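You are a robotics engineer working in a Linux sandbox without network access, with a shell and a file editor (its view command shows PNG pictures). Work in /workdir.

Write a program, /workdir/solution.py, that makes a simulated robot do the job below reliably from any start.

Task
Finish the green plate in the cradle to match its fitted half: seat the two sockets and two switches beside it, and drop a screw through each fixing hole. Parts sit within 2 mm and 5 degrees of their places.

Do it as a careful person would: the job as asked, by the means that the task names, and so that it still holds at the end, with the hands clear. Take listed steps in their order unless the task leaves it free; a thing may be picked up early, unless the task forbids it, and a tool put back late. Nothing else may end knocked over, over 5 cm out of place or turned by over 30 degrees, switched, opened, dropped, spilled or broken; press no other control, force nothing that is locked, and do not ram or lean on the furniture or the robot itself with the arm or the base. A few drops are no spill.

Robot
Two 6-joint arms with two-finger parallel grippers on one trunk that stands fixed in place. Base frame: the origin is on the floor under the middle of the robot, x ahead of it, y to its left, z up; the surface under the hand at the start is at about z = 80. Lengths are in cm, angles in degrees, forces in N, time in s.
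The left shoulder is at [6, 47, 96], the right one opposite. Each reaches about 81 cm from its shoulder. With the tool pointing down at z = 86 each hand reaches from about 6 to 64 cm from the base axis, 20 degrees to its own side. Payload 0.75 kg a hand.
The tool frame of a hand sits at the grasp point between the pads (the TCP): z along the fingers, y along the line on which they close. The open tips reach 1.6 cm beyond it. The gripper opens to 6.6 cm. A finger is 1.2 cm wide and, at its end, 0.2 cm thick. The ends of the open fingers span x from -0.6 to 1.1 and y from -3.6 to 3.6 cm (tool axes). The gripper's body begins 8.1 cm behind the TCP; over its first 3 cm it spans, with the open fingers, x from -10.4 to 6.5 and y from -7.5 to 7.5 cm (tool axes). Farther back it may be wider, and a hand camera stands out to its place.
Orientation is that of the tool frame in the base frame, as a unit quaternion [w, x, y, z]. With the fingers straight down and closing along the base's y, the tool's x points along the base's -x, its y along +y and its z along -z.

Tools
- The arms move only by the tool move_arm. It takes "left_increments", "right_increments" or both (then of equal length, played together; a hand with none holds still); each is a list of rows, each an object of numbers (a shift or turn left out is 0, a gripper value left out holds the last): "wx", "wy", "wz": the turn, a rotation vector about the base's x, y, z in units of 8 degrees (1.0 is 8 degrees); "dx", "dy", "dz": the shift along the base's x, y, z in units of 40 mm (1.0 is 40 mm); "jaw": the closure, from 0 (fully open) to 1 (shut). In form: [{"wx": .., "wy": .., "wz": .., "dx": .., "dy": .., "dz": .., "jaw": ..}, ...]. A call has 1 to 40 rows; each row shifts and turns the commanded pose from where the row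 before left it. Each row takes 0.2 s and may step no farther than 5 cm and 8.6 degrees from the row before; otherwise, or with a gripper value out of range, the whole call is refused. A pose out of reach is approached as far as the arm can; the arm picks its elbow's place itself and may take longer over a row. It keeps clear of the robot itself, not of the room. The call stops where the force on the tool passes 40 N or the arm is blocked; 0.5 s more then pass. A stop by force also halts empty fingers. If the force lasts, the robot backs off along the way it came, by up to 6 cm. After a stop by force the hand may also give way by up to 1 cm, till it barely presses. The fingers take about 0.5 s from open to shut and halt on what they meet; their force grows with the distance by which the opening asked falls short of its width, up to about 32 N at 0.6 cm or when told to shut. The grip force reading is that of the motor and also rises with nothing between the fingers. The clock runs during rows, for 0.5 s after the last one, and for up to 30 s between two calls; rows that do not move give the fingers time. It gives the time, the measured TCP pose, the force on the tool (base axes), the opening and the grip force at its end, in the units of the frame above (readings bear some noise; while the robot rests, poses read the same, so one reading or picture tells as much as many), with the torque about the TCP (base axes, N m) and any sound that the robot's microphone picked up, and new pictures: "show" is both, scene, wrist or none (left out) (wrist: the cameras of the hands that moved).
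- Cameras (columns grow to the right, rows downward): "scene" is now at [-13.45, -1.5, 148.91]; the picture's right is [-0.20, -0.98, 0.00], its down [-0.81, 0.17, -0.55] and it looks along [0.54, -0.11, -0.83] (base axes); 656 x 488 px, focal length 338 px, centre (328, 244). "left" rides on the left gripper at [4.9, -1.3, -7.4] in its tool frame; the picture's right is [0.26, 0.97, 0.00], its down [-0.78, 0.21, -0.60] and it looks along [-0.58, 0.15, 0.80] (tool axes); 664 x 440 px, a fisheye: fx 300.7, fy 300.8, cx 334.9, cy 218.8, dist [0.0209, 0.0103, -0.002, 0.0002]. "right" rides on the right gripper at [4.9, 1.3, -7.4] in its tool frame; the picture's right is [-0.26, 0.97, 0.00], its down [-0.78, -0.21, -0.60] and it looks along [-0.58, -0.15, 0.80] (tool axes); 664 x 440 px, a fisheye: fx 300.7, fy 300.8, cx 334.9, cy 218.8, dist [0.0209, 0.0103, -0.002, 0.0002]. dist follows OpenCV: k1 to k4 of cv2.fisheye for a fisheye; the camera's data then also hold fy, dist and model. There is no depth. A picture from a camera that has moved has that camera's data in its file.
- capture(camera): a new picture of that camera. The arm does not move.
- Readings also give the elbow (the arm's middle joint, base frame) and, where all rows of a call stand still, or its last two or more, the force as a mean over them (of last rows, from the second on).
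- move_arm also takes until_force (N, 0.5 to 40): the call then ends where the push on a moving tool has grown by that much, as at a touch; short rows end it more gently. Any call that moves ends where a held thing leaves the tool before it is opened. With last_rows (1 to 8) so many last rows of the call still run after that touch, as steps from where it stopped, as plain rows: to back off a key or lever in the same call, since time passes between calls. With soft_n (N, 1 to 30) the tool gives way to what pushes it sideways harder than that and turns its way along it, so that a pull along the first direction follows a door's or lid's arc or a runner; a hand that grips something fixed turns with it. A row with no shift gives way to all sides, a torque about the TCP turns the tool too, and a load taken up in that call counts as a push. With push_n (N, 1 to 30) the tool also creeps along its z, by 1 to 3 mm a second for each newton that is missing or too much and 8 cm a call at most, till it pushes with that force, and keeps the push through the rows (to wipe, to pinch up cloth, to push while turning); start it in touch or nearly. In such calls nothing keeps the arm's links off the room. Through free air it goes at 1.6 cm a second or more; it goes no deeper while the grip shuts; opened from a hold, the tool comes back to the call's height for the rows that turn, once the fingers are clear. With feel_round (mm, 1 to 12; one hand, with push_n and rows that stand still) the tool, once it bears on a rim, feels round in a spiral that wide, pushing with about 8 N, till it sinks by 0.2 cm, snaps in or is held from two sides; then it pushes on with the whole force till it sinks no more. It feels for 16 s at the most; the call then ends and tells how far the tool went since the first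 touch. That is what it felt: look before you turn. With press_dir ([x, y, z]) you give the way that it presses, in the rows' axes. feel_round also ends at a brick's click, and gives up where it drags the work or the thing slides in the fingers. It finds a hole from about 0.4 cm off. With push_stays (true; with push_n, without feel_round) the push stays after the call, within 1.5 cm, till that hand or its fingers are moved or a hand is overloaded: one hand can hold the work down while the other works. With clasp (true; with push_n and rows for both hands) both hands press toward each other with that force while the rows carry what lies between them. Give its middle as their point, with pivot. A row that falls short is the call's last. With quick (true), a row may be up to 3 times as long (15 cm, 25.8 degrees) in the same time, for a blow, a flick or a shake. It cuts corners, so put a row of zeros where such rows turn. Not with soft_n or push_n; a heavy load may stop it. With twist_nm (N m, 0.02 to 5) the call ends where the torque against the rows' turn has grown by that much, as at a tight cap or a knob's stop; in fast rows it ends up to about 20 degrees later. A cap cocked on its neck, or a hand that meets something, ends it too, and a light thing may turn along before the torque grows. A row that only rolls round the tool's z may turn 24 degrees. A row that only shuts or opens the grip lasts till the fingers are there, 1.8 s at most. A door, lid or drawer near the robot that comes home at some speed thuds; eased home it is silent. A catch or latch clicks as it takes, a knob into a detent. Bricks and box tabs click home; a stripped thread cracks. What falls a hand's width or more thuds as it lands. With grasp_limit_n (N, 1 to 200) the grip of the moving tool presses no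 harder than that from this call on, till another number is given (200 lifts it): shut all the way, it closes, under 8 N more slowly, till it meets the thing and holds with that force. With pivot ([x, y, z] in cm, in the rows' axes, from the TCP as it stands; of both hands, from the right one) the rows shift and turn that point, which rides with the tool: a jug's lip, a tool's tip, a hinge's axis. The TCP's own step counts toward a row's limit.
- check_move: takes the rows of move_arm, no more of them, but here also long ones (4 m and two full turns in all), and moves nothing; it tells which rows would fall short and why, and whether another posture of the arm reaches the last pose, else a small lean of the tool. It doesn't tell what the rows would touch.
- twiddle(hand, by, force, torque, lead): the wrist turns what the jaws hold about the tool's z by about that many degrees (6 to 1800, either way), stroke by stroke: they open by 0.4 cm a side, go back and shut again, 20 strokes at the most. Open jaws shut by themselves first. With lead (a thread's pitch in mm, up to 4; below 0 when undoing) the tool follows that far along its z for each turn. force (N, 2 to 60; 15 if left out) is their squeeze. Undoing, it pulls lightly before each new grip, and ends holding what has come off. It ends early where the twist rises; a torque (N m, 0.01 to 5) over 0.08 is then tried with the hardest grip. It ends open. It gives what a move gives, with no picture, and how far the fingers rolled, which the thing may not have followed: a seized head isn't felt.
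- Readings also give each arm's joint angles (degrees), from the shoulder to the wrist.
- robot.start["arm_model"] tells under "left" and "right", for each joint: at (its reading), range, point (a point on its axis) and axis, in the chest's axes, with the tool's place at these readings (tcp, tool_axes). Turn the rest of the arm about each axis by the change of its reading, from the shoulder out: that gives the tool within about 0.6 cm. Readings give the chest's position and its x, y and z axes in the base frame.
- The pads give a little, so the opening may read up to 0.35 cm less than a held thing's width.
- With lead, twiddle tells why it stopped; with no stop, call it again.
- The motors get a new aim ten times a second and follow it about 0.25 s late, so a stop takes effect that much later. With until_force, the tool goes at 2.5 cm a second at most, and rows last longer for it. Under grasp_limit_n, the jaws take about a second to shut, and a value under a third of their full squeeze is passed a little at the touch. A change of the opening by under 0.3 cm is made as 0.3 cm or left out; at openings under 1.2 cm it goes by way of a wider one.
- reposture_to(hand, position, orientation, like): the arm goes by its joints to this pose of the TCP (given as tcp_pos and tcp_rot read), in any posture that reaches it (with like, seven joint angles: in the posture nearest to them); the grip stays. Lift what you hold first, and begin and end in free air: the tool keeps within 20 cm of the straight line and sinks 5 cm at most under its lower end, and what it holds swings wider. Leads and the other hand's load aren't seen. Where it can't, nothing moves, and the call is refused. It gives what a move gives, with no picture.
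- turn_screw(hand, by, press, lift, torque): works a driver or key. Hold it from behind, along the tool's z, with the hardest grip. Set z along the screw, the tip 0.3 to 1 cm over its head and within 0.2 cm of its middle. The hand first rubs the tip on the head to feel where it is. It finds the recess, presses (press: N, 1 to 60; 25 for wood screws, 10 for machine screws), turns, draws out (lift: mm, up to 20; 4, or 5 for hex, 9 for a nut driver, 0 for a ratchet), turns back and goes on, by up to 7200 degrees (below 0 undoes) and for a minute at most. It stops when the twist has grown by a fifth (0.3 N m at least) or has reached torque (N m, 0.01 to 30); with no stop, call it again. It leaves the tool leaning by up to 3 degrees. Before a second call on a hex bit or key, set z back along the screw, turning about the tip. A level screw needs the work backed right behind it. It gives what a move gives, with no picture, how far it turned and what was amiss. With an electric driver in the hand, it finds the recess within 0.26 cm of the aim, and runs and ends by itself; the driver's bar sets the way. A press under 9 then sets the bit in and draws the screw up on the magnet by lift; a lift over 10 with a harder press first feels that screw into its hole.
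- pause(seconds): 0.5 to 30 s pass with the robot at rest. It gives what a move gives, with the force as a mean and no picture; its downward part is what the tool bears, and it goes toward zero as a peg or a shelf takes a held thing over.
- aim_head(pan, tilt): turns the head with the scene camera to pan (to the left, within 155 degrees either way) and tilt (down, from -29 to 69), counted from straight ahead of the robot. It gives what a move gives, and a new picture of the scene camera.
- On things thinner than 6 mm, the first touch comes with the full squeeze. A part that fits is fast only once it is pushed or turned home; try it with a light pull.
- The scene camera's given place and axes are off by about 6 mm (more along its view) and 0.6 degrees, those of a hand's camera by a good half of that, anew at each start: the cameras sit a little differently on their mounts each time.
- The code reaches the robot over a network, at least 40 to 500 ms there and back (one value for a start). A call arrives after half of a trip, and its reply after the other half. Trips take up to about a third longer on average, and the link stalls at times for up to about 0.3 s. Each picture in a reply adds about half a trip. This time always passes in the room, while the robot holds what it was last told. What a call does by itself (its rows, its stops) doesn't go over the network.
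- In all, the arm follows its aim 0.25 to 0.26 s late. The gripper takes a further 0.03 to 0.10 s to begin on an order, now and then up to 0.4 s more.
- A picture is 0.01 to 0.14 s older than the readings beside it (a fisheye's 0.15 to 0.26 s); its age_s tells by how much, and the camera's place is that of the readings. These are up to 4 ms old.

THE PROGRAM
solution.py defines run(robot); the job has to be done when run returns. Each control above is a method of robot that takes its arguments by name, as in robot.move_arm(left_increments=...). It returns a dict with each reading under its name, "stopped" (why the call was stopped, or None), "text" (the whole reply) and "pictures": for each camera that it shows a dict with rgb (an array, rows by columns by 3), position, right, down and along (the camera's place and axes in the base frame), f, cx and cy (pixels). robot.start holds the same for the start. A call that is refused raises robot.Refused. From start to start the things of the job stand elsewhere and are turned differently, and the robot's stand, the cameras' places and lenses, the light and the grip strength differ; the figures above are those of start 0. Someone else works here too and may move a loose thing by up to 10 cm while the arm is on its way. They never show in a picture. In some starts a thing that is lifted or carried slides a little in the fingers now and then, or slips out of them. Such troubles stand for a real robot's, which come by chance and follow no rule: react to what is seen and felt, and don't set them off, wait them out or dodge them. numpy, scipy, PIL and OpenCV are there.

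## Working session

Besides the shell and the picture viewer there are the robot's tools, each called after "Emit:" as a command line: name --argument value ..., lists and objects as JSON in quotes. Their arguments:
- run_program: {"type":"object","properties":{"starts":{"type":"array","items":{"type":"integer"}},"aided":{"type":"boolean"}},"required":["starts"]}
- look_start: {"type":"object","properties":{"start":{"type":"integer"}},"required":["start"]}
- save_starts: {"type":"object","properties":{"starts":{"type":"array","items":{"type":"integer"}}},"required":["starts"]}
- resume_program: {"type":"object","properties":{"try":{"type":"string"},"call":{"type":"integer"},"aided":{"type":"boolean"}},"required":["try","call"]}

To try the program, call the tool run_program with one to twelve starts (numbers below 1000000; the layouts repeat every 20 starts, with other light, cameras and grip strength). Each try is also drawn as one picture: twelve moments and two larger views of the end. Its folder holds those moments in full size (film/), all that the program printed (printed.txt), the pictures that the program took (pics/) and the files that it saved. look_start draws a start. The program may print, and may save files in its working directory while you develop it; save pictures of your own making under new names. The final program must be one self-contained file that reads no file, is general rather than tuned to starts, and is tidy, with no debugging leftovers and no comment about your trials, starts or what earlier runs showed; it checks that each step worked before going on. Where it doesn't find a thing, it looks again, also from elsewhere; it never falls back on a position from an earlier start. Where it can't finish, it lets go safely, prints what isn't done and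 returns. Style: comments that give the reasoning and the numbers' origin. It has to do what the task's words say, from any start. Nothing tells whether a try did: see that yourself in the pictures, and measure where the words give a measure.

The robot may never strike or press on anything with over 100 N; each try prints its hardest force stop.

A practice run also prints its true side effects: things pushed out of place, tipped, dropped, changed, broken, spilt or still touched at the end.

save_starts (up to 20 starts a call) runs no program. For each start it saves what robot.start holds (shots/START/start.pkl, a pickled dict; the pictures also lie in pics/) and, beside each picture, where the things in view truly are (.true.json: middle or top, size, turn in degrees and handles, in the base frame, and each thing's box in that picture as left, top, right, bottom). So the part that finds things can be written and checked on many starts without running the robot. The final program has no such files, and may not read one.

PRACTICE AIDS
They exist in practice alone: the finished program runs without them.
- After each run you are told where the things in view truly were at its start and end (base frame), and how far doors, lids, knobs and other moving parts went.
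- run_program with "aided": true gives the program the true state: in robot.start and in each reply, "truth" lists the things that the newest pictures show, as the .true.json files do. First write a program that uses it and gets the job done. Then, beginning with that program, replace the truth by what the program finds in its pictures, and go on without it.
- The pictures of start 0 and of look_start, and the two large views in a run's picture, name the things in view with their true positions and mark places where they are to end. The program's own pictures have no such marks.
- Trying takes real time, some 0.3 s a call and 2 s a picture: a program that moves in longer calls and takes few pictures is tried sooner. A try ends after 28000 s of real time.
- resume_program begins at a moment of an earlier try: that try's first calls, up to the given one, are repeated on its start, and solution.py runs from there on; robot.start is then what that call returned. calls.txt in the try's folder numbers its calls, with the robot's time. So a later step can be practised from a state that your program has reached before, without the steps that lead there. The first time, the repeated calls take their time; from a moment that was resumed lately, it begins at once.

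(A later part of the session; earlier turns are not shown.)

```bash
cd /workdir && ls && wc -l src/*.py && cat src/q_screws.py
```

```text
cal
ck.py
dev
dl.py
e.py
e1.py
ed.py
gs.py
hd.py
held.py
hl.py
hs.py
hs2.py
hs3.py
hs4.py
hv.py
lib.py
m.png
mk.py
mont.py
pics
pk.py
r1.py
r2.py
rp.py
runs
sc.py
sc2.py
sc3.py
shots
solution.py
src
st
start0
sv.py
svl.py
t.py
t10.py
t11.py
t2.py
t3.py
t4.py
t5.py
t6.py
t7.py
t8.py
t9.py
tab.py
tr.py
vp.py
    12 src/a_head.py
   242 src/b_geom.py
   214 src/c_cloth.py
    87 src/d_edges.py
   230 src/e_models.py
    76 src/g_chain.py
   253 src/h_arm.py
   227 src/k_scene.py
   162 src/l_spot_parts.py
   362 src/m_parts.py
   151 src/p_spot_screws.py
   322 src/q_screws.py
    87 src/z_job.py
  2425 total


# ---------------------------------------------------------------- the screws

class ScrewWork:
    """Drops the screws in, with the right hand. A screw is held by its head, where it can
    pivot about the closing line under a push of 1 to 2 N at its tip."""
    SLANT = 20                   # degrees toward the camera at which the tip shows clear of the fingers
    CARRY = FACE + 3.0           # the fingertips' height on the way

    def __init__(self, place):
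        self.place, self.arm = place, place.right
        self.open = [(slot, x) for slot in SLOTS for x in (FIXING, -FIXING)]
        self.held = None                     # the screw that is held, in the hand frame
        self.lost = None                     # where a screw was missed, fell or was laid down
        self.missed = []                     # the places of all failed picks
        self.searches = 0

    @property
    def least(self):
        """The score from which a match counts; it sinks when the table has to be searched again."""
        return 0.35 - 0.025 * min(self.searches, 3)

    def spot(self, views):
        place = self.place
        place.screws = spot_screws(views, place, apply(place.plate, (-1, -21, 0)), 28, self.least)
        print("screws", [(round(float(s.score), 2), int(s.lying), s.head.round(1).tolist()) for s in place.screws])  #DEV

    def search(self):
        """Looks the table over anew, each time from other sides and a little farther."""
        place, views = self.place, []
        self.searches += 1
        spread = 1 + 0.15 * min(self.searches, 3)
        for x, y in place.ROUND:
            target = apply(place.plate, (x if x < 0 else x * spread + 3, (y + 15) * spread - 15, TABLE - PLATE_TOP))
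            view = place.visit(self.arm, target, 18, (0, 50, -50)[self.searches % 3])
            if view is not None and view.located:
                views.append(view)
                place.cloth.add(view)
        self.spot(views)

    def inspect(self, spot, reach):
        """Notes anew the screws round a spot, seen from three sides, as a screw gleams only toward some."""
        place = self.place
        views = [place.visit(self.arm, spot, 15, swing, slant) for swing, slant in ((70, 12), (0, 0), (-70, 12))]
        views = [view for view in views if view is not None]
        found = spot_screws(views, place, spot, reach, self.least) if views else []
        found = [screw for screw in found if np.linalg.norm((screw.middle - spot)[:2]) < reach]
        place.screws = [screw for screw in place.screws if np.linalg.norm((screw.middle - spot)[:2]) >= reach] + found
        print("inspect", place.robot.n, [(round(float(s.score), 2), int(s.lying), s.head.round(1).tolist()) for s in found])  #DEV
        return found

    def next_screw(self):
        """The best screw to take: clear matches first, of those the standing ones, as they are in the way.
        A place where the fingers have come up empty twice waits till the table has been searched again."""
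        place, inspected = self.place, []

        def misses(screw):
            return sum(np.linalg.norm(screw.middle - spot) < 0.6 for spot in self.missed)
        if self.lost is not None:
            spot, self.lost = self.lost, None
            inspected += self.inspect(np.r_[spot[:2], place.floor(spot)], 5)
        for searched in (False, True):
            while screws := [screw for screw in place.screws if misses(screw) < 2 + self.searches]:
                screw = min(screws, key=lambda screw: screw.lying + misses(screw) - screw.head[2] / 10 - min(screw.score, 0.5) * 20)
                if screw in inspected or (screw.score > 0.55 and not screw.lying):
                    return screw
                inspected += self.inspect(screw.middle, 3)
            if not searched:
                self.search()
        raise Trouble("no loose screw is in view")

    def grasps(self, screw, floor):
        """The ways to take a screw: cost, the hand's pose, its opening, and whether it gets the head.

        A standing screw is taken from any side and at the slant that suits the hole, a lying one across
        its length with the fingertips on the table. Its shank or its two ends only serve to get it off a wall.
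        """
        def low(R, at, gap):
            return pose(R, (*at[:2], max(at[2], floor + gap + 0.5 * abs(R[2, 0]) + 0.4 * abs(R[2, 1]))))
        outward = bearing(screw.head - self.arm.chain.shoulder)
        yaws = bearing(screw.axis) + np.array([0, 180]) if screw.lying else outward + np.arange(-150, 151, 15)
        for yaw, tilt, aside in itertools.product(yaws, range(-30, 31, 10), (0.1, 0.3, -0.25, 0.4, -0.42)):
            for variant in (0, 12, -12) if screw.lying else (0.55, 0.3):
                R = aimed(yaw, tilt)
                if screw.lying:
                    R = turn(screw.axis, variant) @ R
                    T = low(R, screw.head - aside * R[:, 0] - Z, 0.06)
                    cost = 0.3 * angle(R.T @ screw.axis, turn(Y, self.SLANT) @ Z)
                else:
                    T = low(R, screw.head - R @ (aside, 0, -variant), 0.18)
                    cost = abs(tilt + self.SLANT) + 15 * (tilt > 0) + abs(yaw - outward) / 15 + 60 * (0.55 - variant)
                cost += 200 * max(0.2 + apply(inv(T), screw.head)[2], 0) + 200 * max(abs(aside) - 0.2, 0)
                yield from ((cost, T, 1.6, True), (cost + 8, T, 1.25, True))
            if screw.lying and abs(tilt) <= 10:
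                for turned, at, opening in ((0, screw.head + 1.3 * screw.axis, 1.0), (90, screw.middle, 2.6)):
                    R = aimed(yaw + turned, tilt)
                    yield 120 + turned / 2 + 2 * abs(tilt) + 40 * abs(aside), low(R, at - aside * R[:, 0] - Z, 0.04), opening, False

    def choose_grasp(self, screw):
        """The best of those grasps, with a want of room counted in."""
        floor, least, best = self.place.floor(screw.head), np.inf, None
        for cost, T, opening, by_head in sorted(self.grasps(screw, floor), key=lambda grasp: grasp[0]):
            if cost > least:
                break
            room = self.place.clearance(T, opening, floor)
            cost += 150 * max(0.6 - room, 0) + 300 * max(0.25 - room, 0)
            if room > 0.02 and cost < least and all(self.arm.posture(shifted(T, h * Z)) is not None for h in (0, 4)):
                least, best = cost, (T, opening, by_head)
        if best is None:
            raise Trouble("the fingers have no room at a screw")
        print("grasp", screw.head.round(2), screw.lying, "cost", round(least), best[1:], "axis", (best[0][:3, :3].T @ screw.axis).round(2), "room", round(self.place.clearance(*best[:2], floor), 2))  #DEV
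        return best

    def pick(self, screw, other_end=True):
        """Takes a screw, and tells whether by its head."""
        place, arm = self.place, self.arm
        grasp, opening, by_head = self.choose_grasp(screw)
        arm.set_jaw(3.0)
        arm.travel(shifted(grasp, max(2.2, FACE + 0.6 - grasp[2, 3]) * Z), self.CARRY)
        view = place.look(arm)
        if screw.lying:
            seen = focused([view], screw, [0])
            seen = seen if seen.score > 0.4 and np.linalg.norm(seen.head - screw.head) < 0.18 else screw
        else:
            seen = next(iter(find_heads([view], screw.head, 0.4, 0.02, self.least - 0.1)), None)
            if seen is None or np.linalg.norm(seen.head - screw.head) > 0.35:
                raise Trouble("a screw is not where it was seen")
        print("  seen", round(float(seen.score), 2), (seen.head - screw.head).round(2))  #DEV
        grasp = shifted(grasp, seen.head - screw.head)
        # Beside a wall the fingers come down a little off it, and then go in along their edges.
        entry = max((shifted(grasp, by * unit(grasp[:3, 0] * (1, 1, 0))) for by in (0, 0.3, -0.3)),
                    key=lambda T: min(round(place.clearance(T, opening, place.floor(screw.head)), 1), 0.3))
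        arm.set_jaw(opening)
        arm.settle(shifted(entry, max(1.1, TABLE + 2.3 - grasp[2, 3]) * Z), (0.12, 0.12, 0.2), 0.5 * Z)
        if screw.lying:
            arm.settle(shifted(entry, 0.3 * Z), (0.12, 0.12, 0.15), 0.5 * Z)
            arm.line(shifted(grasp, 0.2 * Z), shifted(grasp, -0.1 * Z), pace=0.15, free=False)
        else:
            arm.settle(grasp, (0.13, 0.1, 0.1), 0.3 * Z, 4)
        # The full squeeze would flick a screw away that is not taken by its head; 2 mm short of its width give 10 N.
        arm.grip(0 if by_head else (1.8 if opening > 2 else 2 * SHANK_RADIUS) - 0.2, grasp_limit_n=200)
        hand = inv(arm.hand)
        self.held = Screw(apply(hand, seen.head) * (1, 0, 1), unit(hand[:3, :3] @ screw.axis * (1, 0, 1)), 0)
        print("  gripped", arm.opening, apply(hand, seen.head).round(2))  #DEV
        if by_head and arm.opening < 0.08:
            raise Trouble("the fingers missed a screw")
        if screw.lying and by_head and other_end and arm.opening < 0.3:
            arm.release(opening)
            return self.pick(Screw(seen.head + 1.6 * unit(screw.axis * (1, 1, 0)), screw.axis * (-1, -1, 1), 0), False)
        arm.holds = screw
        arm.line(shifted(arm.hand, 2.0 * Z), pace=0.3, free=False)
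        return self.holds_head()

    def holds_head(self):
        """The pads give a little: a head reads 0.43, the shank under 0.2."""
        return 0.3 < self.arm.opening < 0.65

    def slant(self):
        return np.degrees(np.arctan2(self.held.axis[0], self.held.axis[2]))

    def hangs_well(self):
        """At less slant the head hides the tip; at more the picture does not tell the slant."""
        return -3 < self.slant() < 29

    def straighten(self):
        """Pivots the held screw to the right slant against a side of the block.

        The hand tilts till the screw points down at the wood, and sets the tip on it. The head
        then swings up about the tip, so that this need not slide, while the hand tilts back.
        """
        place, arm, head = self.place, self.arm, self.held.head
        way = np.sign(self.slant() - self.SLANT)
        options = []
        for out, along, start in itertools.product((X, -X, Y, -Y), (0, 0.6, -0.6), (30, 40, 50, 58)):
            if place.block is None:
                break
            tip = apply(place.block, (out + along * np.cross(Z, out)) * BLOCK[1] + SHANK_RADIUS * out - 0.6 * Z)
            out = place.block[:3, :3] @ out

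            def at(off_plumb, slant):
                R = aimed(bearing(way * out), way * off_plumb - slant)
                return pose(R, tip + turn(np.cross(Z, out), off_plumb) @ Z * (SHANK - SHANK_RADIUS) - R @ head)
            # The arm gives way by as much as 6 degrees of the swing.
            swing = [at(*pair) for pair in np.linspace((start, self.slant()), (12, self.SLANT - 6 * way), 4)]
            path = [shifted(swing[0], 0.9 * out + 3 * Z), shifted(swing[0], 0.7 * out), *swing, shifted(swing[-1], out + 2.5 * Z)]
            near = min([np.linalg.norm((other.middle - tip - out)[:2]) for other in place.screws], default=9)
            if near > 2.5 and min(place.clearance(T, 0.5) for T in path) > 0.1:
                postures = [arm.posture(T) for T in path]
                if all(q is not None for q in postures):
                    strain = max(np.abs(q[3:] - (0, 1.2, 0)).sum() for q in postures)
                    options.append((strain + abs(along) + start / 20, path))
        if not options:
            raise Trouble("there is no free side of the block to turn the screw against")
        path = min(options, key=lambda option: option[0])[1]
        print("  straighten from", round(self.slant()), "tilt", round(angle(path[2][:3, 2], -Z)), "at", apply(inv(place.block), path[2][:3, 3]).round(1), len(options))  #DEV
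        arm.travel(path[0], self.CARRY)
        place.look(arm)
        arm.settle(path[1], (0.2, 0.3, 0.2), 0.5 * Z, 3)
        arm.line(*path[2:-1], pace=0.8, free=False)
        arm.line(path[-1], free=False)
        self.held = Screw(head, turn(Y, self.SLANT) @ Z, 0)

    def plumb(self, tip):
        """The hand's pose at which the held screw hangs plumb with its tip there."""
        R = aimed(bearing(tip - self.arm.chain.shoulder), -self.slant())
        R = cv2.Rodrigues(np.cross(R @ self.held.axis, -Z))[0] @ R
        return pose(R, tip - R @ self.held.tip)

    def measure(self, slot):
        """Measures how the screw sits in the fingers, before the face of the nearer socket."""
        place, arm, views = self.place, self.arm, []
        y = min((y for kind, y in SLOTS if kind == "socket"), key=lambda y: abs(y - slot[1]))
        for aside, distance in ((-0.45, 3.0), (0.45, 1.8)):
            backdrop = apply(place.plate, (0.3, y + aside, FLANGE))
            T = self.plumb(backdrop)
            T = shifted(T, distance * unit((T @ arm.mount)[:3, 3] - backdrop))
            if views or np.linalg.norm(T[:3, 3] - arm.hand[:3, 3]) < 7:
                arm.line(T)
            else:
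                arm.travel(T, self.CARRY)
            if not self.holds_head():
                raise Trouble("the screw has slipped")
            views.append(place.look(arm))
        before = self.held  #DEV
        self.held = fit_held_screw(views, arm.mount, self.held)
        print("  held", self.place.robot.n, self.held.head.round(2), "slant", round(self.slant(), 1), "lean", round(57 * self.held.axis[1], 1), "score", round(self.held.score), "tip moved", (self.held.tip - before.tip).round(2))  #DEV

    def insert(self, slot, x):
        """Pecks at the hole till the tip goes in, and tells whether it did.

        The rounded tip draws the loose part under it from 1.2 mm off. Each push goes only 3 mm
        beyond where the tip is (2 N), so that a miss hardly pivots the screw.
        """
        place, arm = self.place, self.arm
        seat = place.plate @ pose(None, (0, slot[1], FLANGE))
        under = apply(seat, x * X)

        def tip():
            return apply(arm.hand, self.held.tip)
        arm.line(self.plumb(under + 1.3 * Z))
        view = place.look(arm)
        view.free = view.free * ~grown(hull_mask(view.lens, box_corners(inv(arm.mount) @ self.held.T, Screw.box)), 1)
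        T, share, _ = fit_seated(view, slot[0], seat)
        target = apply(T if share > 0.4 else seat, x * X)
        print("  hole", (target - under).round(2), round(share, 2))  #DEV
        for _ in range(2):
            arm.settle(self.plumb(target + 0.35 * Z), (0.08, 0.07, 0.15), 0.4 * Z, 4)
            arm.line(self.plumb(target - 0.25 * Z), pace=0.12, free=False)
            depth, gain = FACE - tip()[2], 1
            print("  peck", self.place.robot.n, (tip() - target).round(2))  #DEV
            while 0.03 < depth < 0.75 and gain > 0.07:
                aim = under if depth > 0.2 else target
                arm.line(self.plumb(aim - min(depth + 0.33, 0.95) * Z), pace=0.12, free=False)
                depth, gain = FACE - tip()[2], FACE - tip()[2] - depth
                print("    on", (tip() - target).round(2))  #DEV
            if depth > 0.72:
                return True
            arm.line(shifted(arm.hand, (depth + 0.8) * Z), pace=0.3, free=False)
        return False

    def press_home(self, slot, x):
        """Taps a screw that has stuck on its way down with the shut fingers, by 2 N at a time."""
        arm = self.arm
        head = apply(self.place.plate, (x, slot[1], FLANGE + 0.25))
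        T = pose(aimed(bearing(head - arm.chain.shoulder)), head)
        arm.set_jaw(0)
        arm.travel(shifted(T, 2.2 * Z), self.CARRY)
        arm.settle(shifted(T, 1.5 * Z), (0.15, 0.08, 0.2), 0.5 * Z)
        for _ in range(6):
            height = arm.hand[2, 3] - head[2]
            if height > 0.15:
                arm.line(shifted(T, (height - 0.35) * Z), pace=0.12, free=False)
        arm.release(3.0, 2.5)

    def review(self):
        """Looks at all holes once more; one that is empty is open again."""
        views = self.place.plate_views()
        for slot, x in itertools.product(SLOTS, (FIXING, -FIXING)):
            if {hole_state(view, self.place.plate, slot, x) for view in views} - {None} == {"empty"}:
                say("review: empty", slot, x)  #DEV
                self.open.append((slot, x))

    def set_down(self):
        """Lays the held screw on a free spot, from which it can be taken anew."""
        place, arm = self.place, self.arm
        self.lost = place.free_spots(arm.holds, arm)[0]
        T = pose(aimed(bearing(self.lost - arm.chain.shoulder)), self.lost + 2.2 * Z)
        arm.travel(T, self.CARRY)
        arm.line(shifted(T, (TABLE + 0.15 - min(apply(T, self.held.tip)[2], T[2, 3])) * Z), pace=0.4, free=False)
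        arm.release(3.0)

    def step(self):
        """Brings one screw into the next open hole, or into the open."""
        place, arm = self.place, self.arm
        screw = self.next_screw()
        place.screws.remove(screw)
        self.lost = screw.middle
        self.missed.append(screw.middle)
        if not self.pick(screw):
            return self.set_down()
        self.missed.pop()
        slot, x = self.open[0]
        for _ in range(6):
            if not self.hangs_well():
                self.straighten()
            self.measure(slot)
            if self.hangs_well() and self.insert(slot, x):
                break
        else:
            self.open.append(self.open.pop(0))
            raise Trouble("a screw does not go into its hole")
        arm.release(1.6, 2.5)
        state = hole_state(place.look(arm), place.plate, slot, x)
        if state == "stuck":
            self.press_home(slot, x)
            state = hole_state(place.look(arm), place.plate, slot, x)
        if state == "empty":
            self.lost = arm.hand[:3, 3]
            raise Trouble("the screw is not in its hole")
        self.lost = None
        self.open.pop(0)
```

```bash
cd /workdir && cat src/p_spot_screws.py && cat src/z_job.py
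```

```text
# ---------------------------------------------------------------- seeing screws

HEAD_RADIUS, SHANK_RADIUS = 0.28, 0.135
SHANK = 1.7                      # from the middle of the head to the tip


class Screw:
    """A screw: the middle of its head, and the direction from there to its tip."""
    box = np.array([[-0.1, -0.2, -0.2], [SHANK, 0.2, 0.2]])

    def __init__(self, head, axis, score):
        self.head, self.axis, self.score = head, axis, score
        self.lying = axis[2] > -0.5
        across = unit(np.cross(Z + 1e-6 * X, axis))
        self.T = pose(np.column_stack([axis, across, np.cross(axis, across)]), head)
        self.middle, self.tip = head + 0.8 * axis, head + SHANK * axis


def balanced(inside, around):
    """A stencil that counts for a shape and as much against the band round it."""
    band = around & ~inside
    return [inside - band * inside.sum() / band.sum()]


def find_heads(views, centre, reach, cell, least):
    """Standing screws whose heads are on the centre's level. A domed head's outline lies 0.07 lower."""
    def stencil(points):
        radius = np.linalg.norm(points, axis=-1)
        return balanced(radius < HEAD_RADIUS, radius < 1.6 * HEAD_RADIUS)
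    found = find_shape(views, lambda view: [view.steel], stencil, 0.48, centre, reach, centre[2] - 0.07, [0], cell, least)
    return [Screw(T[:3, 3] + 0.07 * Z, -Z, score) for score, T in found]


def find_lying(views, centre, reach, floor, yaws, cell, least):
    """Steel shapes of a screw that lies on this floor. It rests on head and tip, 5 degrees aslant."""
    def stencil(points):
        return balanced(*(within(points, 0 * X, 1.8 + rim, 0.25 + rim) | within(points, -0.8 * X, 0.2 + rim, 0.52 + rim)
                          for rim in (0, 0.36)))
    found = find_shape(views, lambda view: [view.gleam], stencil, 1.2, centre, reach, floor + 0.22, yaws, cell, least)
    return [Screw(apply(T, (-0.8, 0, 0.06)), T[:3, :3] @ turn(Y, 5) @ X, score) for score, T in found]


def focused(views, screw, turns=(0, 180)):
    """The screw where the pictures agree best: a lying one by its turn, a standing one by its height."""
    if screw.lying:
        yaws = bearing(screw.axis) + np.add.outer(turns, range(-12, 13, 3)).ravel()
        return (find_lying(views, screw.middle, 0.4, screw.head[2] - HEAD_RADIUS, yaws, 0.03, 0) or [screw])[0]
    best = (find_heads(views, screw.head, 0.3, 0.03, 0) or [screw])[0]
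    for step in (0.9, 0.9, 0.4, 0.2, 0.1, 0.05):
        near = [found for way in (Z, -Z) for found in find_heads(views, best.head + step * way, 0.1 + step, 0.03, 0.2)]
        best = max([best] + near, key=lambda found: found.score)
    return best


def unhidden(views, *fixtures):
    """Copies of the views that leave out what the tops of these (pose, box) hide."""
    views = [copy.copy(view) for view in views]
    for view, (T, box) in itertools.product(views, fixtures):
        if T is not None:
            top = np.array([[*box[0, :2], box[1, 2]], box[1]])
            view.free = view.free * ~hull_mask(view.lens, box_corners(inv(view.T) @ T, top))
    return views


def spot_screws(views, place, centre, reach, least):
    """The loose screws in these pictures; they score 0.4 to 0.8. Tacks and the screws that hold
    block and cradle down look the same from above, but do not stand proud."""
    def on_table(screws, views):
        """The table goes on for 2.8 cm beyond the magenta, under a dark hem and a wooden strip."""
        return [focused(views, screw) for screw, inland in zip(screws, place.cloth.inland([one.middle for one in screws]))
                if inland > -2.2 and box_distance(screw.head, place.plate, CRADLE + [0 * Z, 5 * Z]) > 0]
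    views, found = unhidden(views, *((place.plate, box) for box in CRADLE_PIECES[1:])), []
    for height in (SHANK, SHANK + 0.8, SHANK + 1.4):      # on the cloth, in one of the block's holes, on the block
        found += on_table(find_heads(views, np.r_[centre[:2], TABLE + height], reach, 0.08, least - 0.02), views)
    for level, seen in ((BLOCK_TOP, views), (TABLE, unhidden(views, (place.block, BLOCK)))):
        lying = find_lying(seen, centre, reach, level, range(0, 360, 10), 0.08, least - 0.1)
        found += on_table([screw for screw in lying if place.floor(screw.head) == level], seen)
    screws = []
    for screw in sorted(found, key=lambda screw: -screw.score):
        height = screw.head[2] - place.floor(screw.head)
        proud = screw.lying or 0.4 < height < SHANK + 0.6
        if proud and height > SHANK:                      # a bright head looks wider, and so higher, than it is
            screw = (find_heads(views, screw.head + (SHANK - height) * Z, 0.4, 0.03, 0) or [screw])[0]
        in_clutter = apply(inv(place.plate), screw.head)[0] > place.OTHERS + 4
        if (proud and screw.score > (0.6 if in_clutter else least)
                and all(box_distance(screw.head, other.T, other.box) > 0.3 for other in screws)):
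            screws.append(screw)
    return screws


def hole_state(view, plate, slot, x):
    """Whether a seated part's fixing hole is "empty", "filled" or has a screw "stuck" in it; None if it is hidden.

    An empty hole is a black dot on white: its middle's darkness less twice that of a ring just inside a
    head's rim is over 0.27, and under 0.11 with a head there. A stuck screw shows only its shank's width.
    """
    seat = plate @ pose(None, (0, slot[1], FLANGE))
    at = apply(fit_seated(view, slot[0], seat)[0], x * X)
    if sample(view.free, view.project(at + circle(0.3))).min() < 1:
        return None
    dot = darkness(view, at + circle(0.05)).mean() - 2 * darkness(view, at + circle(0.25, 24)).mean()
    steps = np.arange(-0.4, 0.41, 0.02)
    across = np.outer(steps, unit(np.cross(Z, at - view.eye)))
    profile = np.max([darkness(view, at + across + h * Z) for h in (0, 0.05, 0.1, 0.15, 0.2)], 0)
    width = np.ptp(steps[profile >= 0.35 * profile.max()])
    print("  state", slot[1], x, "dot", round(float(dot), 2), "width", round(width, 2))  #DEV
    if dot > 0.22:
        return "empty"
    return "filled" if width > HEAD_RADIUS + SHANK_RADIUS else "stuck"


def fit_held_screw(views, mount, screw):
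    """The screw between the fingers, in the hand frame, from pictures with a socket behind it.

    It mirrors what is round it, so it is told only as the shape that is neither white nor
    strongly coloured in any picture; that also takes out the socket's holes and most shadow.
    """
    view = copy.copy(views[0])
    view.T = mount
    fingers = finger_mask(view.lens, mount, view.opening)
    near = (np.linalg.norm(view.lens.pixels - view.project(screw.head), axis=-1) < 70) & ~fingers
    whites = [np.percentile(one.low[near], 85) for one in views]
    light = np.max([one.low / white for one, white in zip(views, whites)], 0)
    colour = np.max([(one.high - one.low) / white for one, white in zip(views, whites)], 0)
    light = np.float32(np.where(fingers, 1, blur(light, 0.5)))
    light /= cv2.morphologyEx(light, cv2.MORPH_CLOSE, disc(9)) + 0.01
    light = cv2.morphologyEx(light, cv2.MORPH_OPEN, np.ones((1, 7)))       # a lit shank is dark at its rims only
    solid = ramp(light, 0.9, 0.75) * ramp(blur(colour, 0.7), 0.28, 0.15)
    used = near & (np.abs(view.eye[1] + 10.5 * view.lens.all_rays @ mount[1, :3]) < 0.7)
    uv, solid = view.lens.pixels[used], 2 * solid[used] - 1

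    def best_of(start, shifts, pitches, leans):
        across = unit(np.cross(Y, start.head - view.eye))
        found = []
        for shift, pitch, lean in itertools.product(shifts, pitches, leans):
            head = start.head + shift * across
            axis = unit(turn(Y, pitch) @ start.axis + np.radians(lean) * Y)
            ends = np.array([head, head + (SHANK - SHANK_RADIUS) * axis])
            (a, b), scale = view.project(ends), view.lens.f[0] / np.linalg.norm(ends - view.eye, axis=1)
            along = np.clip((uv - a) @ (b - a) / ((b - a) @ (b - a) + 1e-9), 0, 1)
            shank = np.linalg.norm(uv - a - np.outer(along, b - a), axis=1) - SHANK_RADIUS * scale[1]
            flat = np.hypot(np.cos(np.radians(angle(axis, head - view.eye))), 0.5)
            cap = np.linalg.norm((uv - a) / (1, min(flat, 1)), axis=1) - HEAD_RADIUS * scale[0]
            score = ramp(np.minimum(shank, cap), 0.7, -0.7) @ solid
            found.append((score - 30 * np.linalg.norm(head - screw.head) - 0.1 * angle(axis, screw.axis), head, axis))
        score, head, axis = max(found, key=lambda match: match[0])
        return Screw(head, axis, score)
    rough = best_of(screw, (-0.4, -0.2, 0, 0.2, 0.4), range(-72, 73, 6), (-10, -5, 0, 5, 10))
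    return best_of(rough, np.linspace(-0.15, 0.15, 11), range(-10, 11), (-3, -1.5, 0, 1.5, 3))


# ---------------------------------------------------------------- the job

class Job:
    def __init__(self, robot):
        self.place = Workplace(robot)
        self.parts, self.screws = PartWork(self.place), ScrewWork(self.place)
        self.troubles = Trouble, robot.Refused
        self.surveyed = False

    def persist(self, step, left, allowed):
        """Repeats a step while something is left for it, unless it fails so often."""
        for _ in range(4 * allowed):
            if not left():
                return
            checkpoint(self)  #DEV
            try:
                step()
            except self.troubles as trouble:
                say(self.place.robot.n, str(trouble)[-75:])  #DEV
                self.free_hands()
                allowed -= 1
                if allowed == 0:
                    raise
                print(f"Trying again: {trouble}.")
        if left():
            raise Trouble("the work does not get on")

    def free_hands(self):
        """Sets down what a hand still holds, and lifts the hands clear."""
        for arm in (self.place.left, self.place.right):
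            if isinstance(arm.holds, Part):
                self.parts.lost = arm.hand[:3, 3]
            if arm.opening < 0.1:
                arm.holds = None
            rise = PLATE_TOP + 3 - arm.hand[2, 3]
            if arm.holds is None and arm.jaw > 0.9:
                arm.release(arm.opening + 1.2, max(rise, 0.5))
            elif rise > 0:
                arm.line(shifted(arm.hand, rise * Z), pace=0.7, free=False)
            try:
                if isinstance(arm.holds, Part):
                    self.parts.set_down(arm, arm.holds)
                elif arm.holds is not None:
                    self.screws.set_down()
            except self.troubles as trouble:
                print(f"Letting go: {trouble}.")
                say(self.place.robot.n, "letting go", str(trouble)[-75:])  #DEV
                arm.release(arm.opening + 1.2)

    def survey(self):
        self.screws.spot(self.place.survey())
        self.surveyed = True

    def do(self):
        self.persist(self.survey, lambda: not self.surveyed, 3)
        self.persist(self.parts.step, lambda: self.place.empty, 10)
        for _ in range(3):
            self.persist(self.screws.step, lambda: self.screws.open, 12)
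            self.screws.review()
            if not self.screws.open:
                return

    def finish(self):
        """Takes the hands away and tells what is not done."""
        place = self.place
        for arm in (place.right, place.left):
            try:
                place.park(arm)
            except self.troubles as trouble:
                print(f"The {arm.side} hand stays where it is: {trouble}.")
        if place.empty or self.screws.open:
            kinds = [kind for kind, _ in place.empty]
            print(f"Not done: {kinds.count('socket')} socket(s), {kinds.count('switch')} switch(es), {len(self.screws.open)} screw(s).")
        else:
            print("All four parts are seated, with a screw in each fixing hole.")


def run(robot):
    job = Job(robot)
    try:
        job.do()
    except job.troubles as trouble:
        print(f"Giving up: {trouble}.")
        say("gave up", robot.n, trouble)  #DEV
    job.finish()
```

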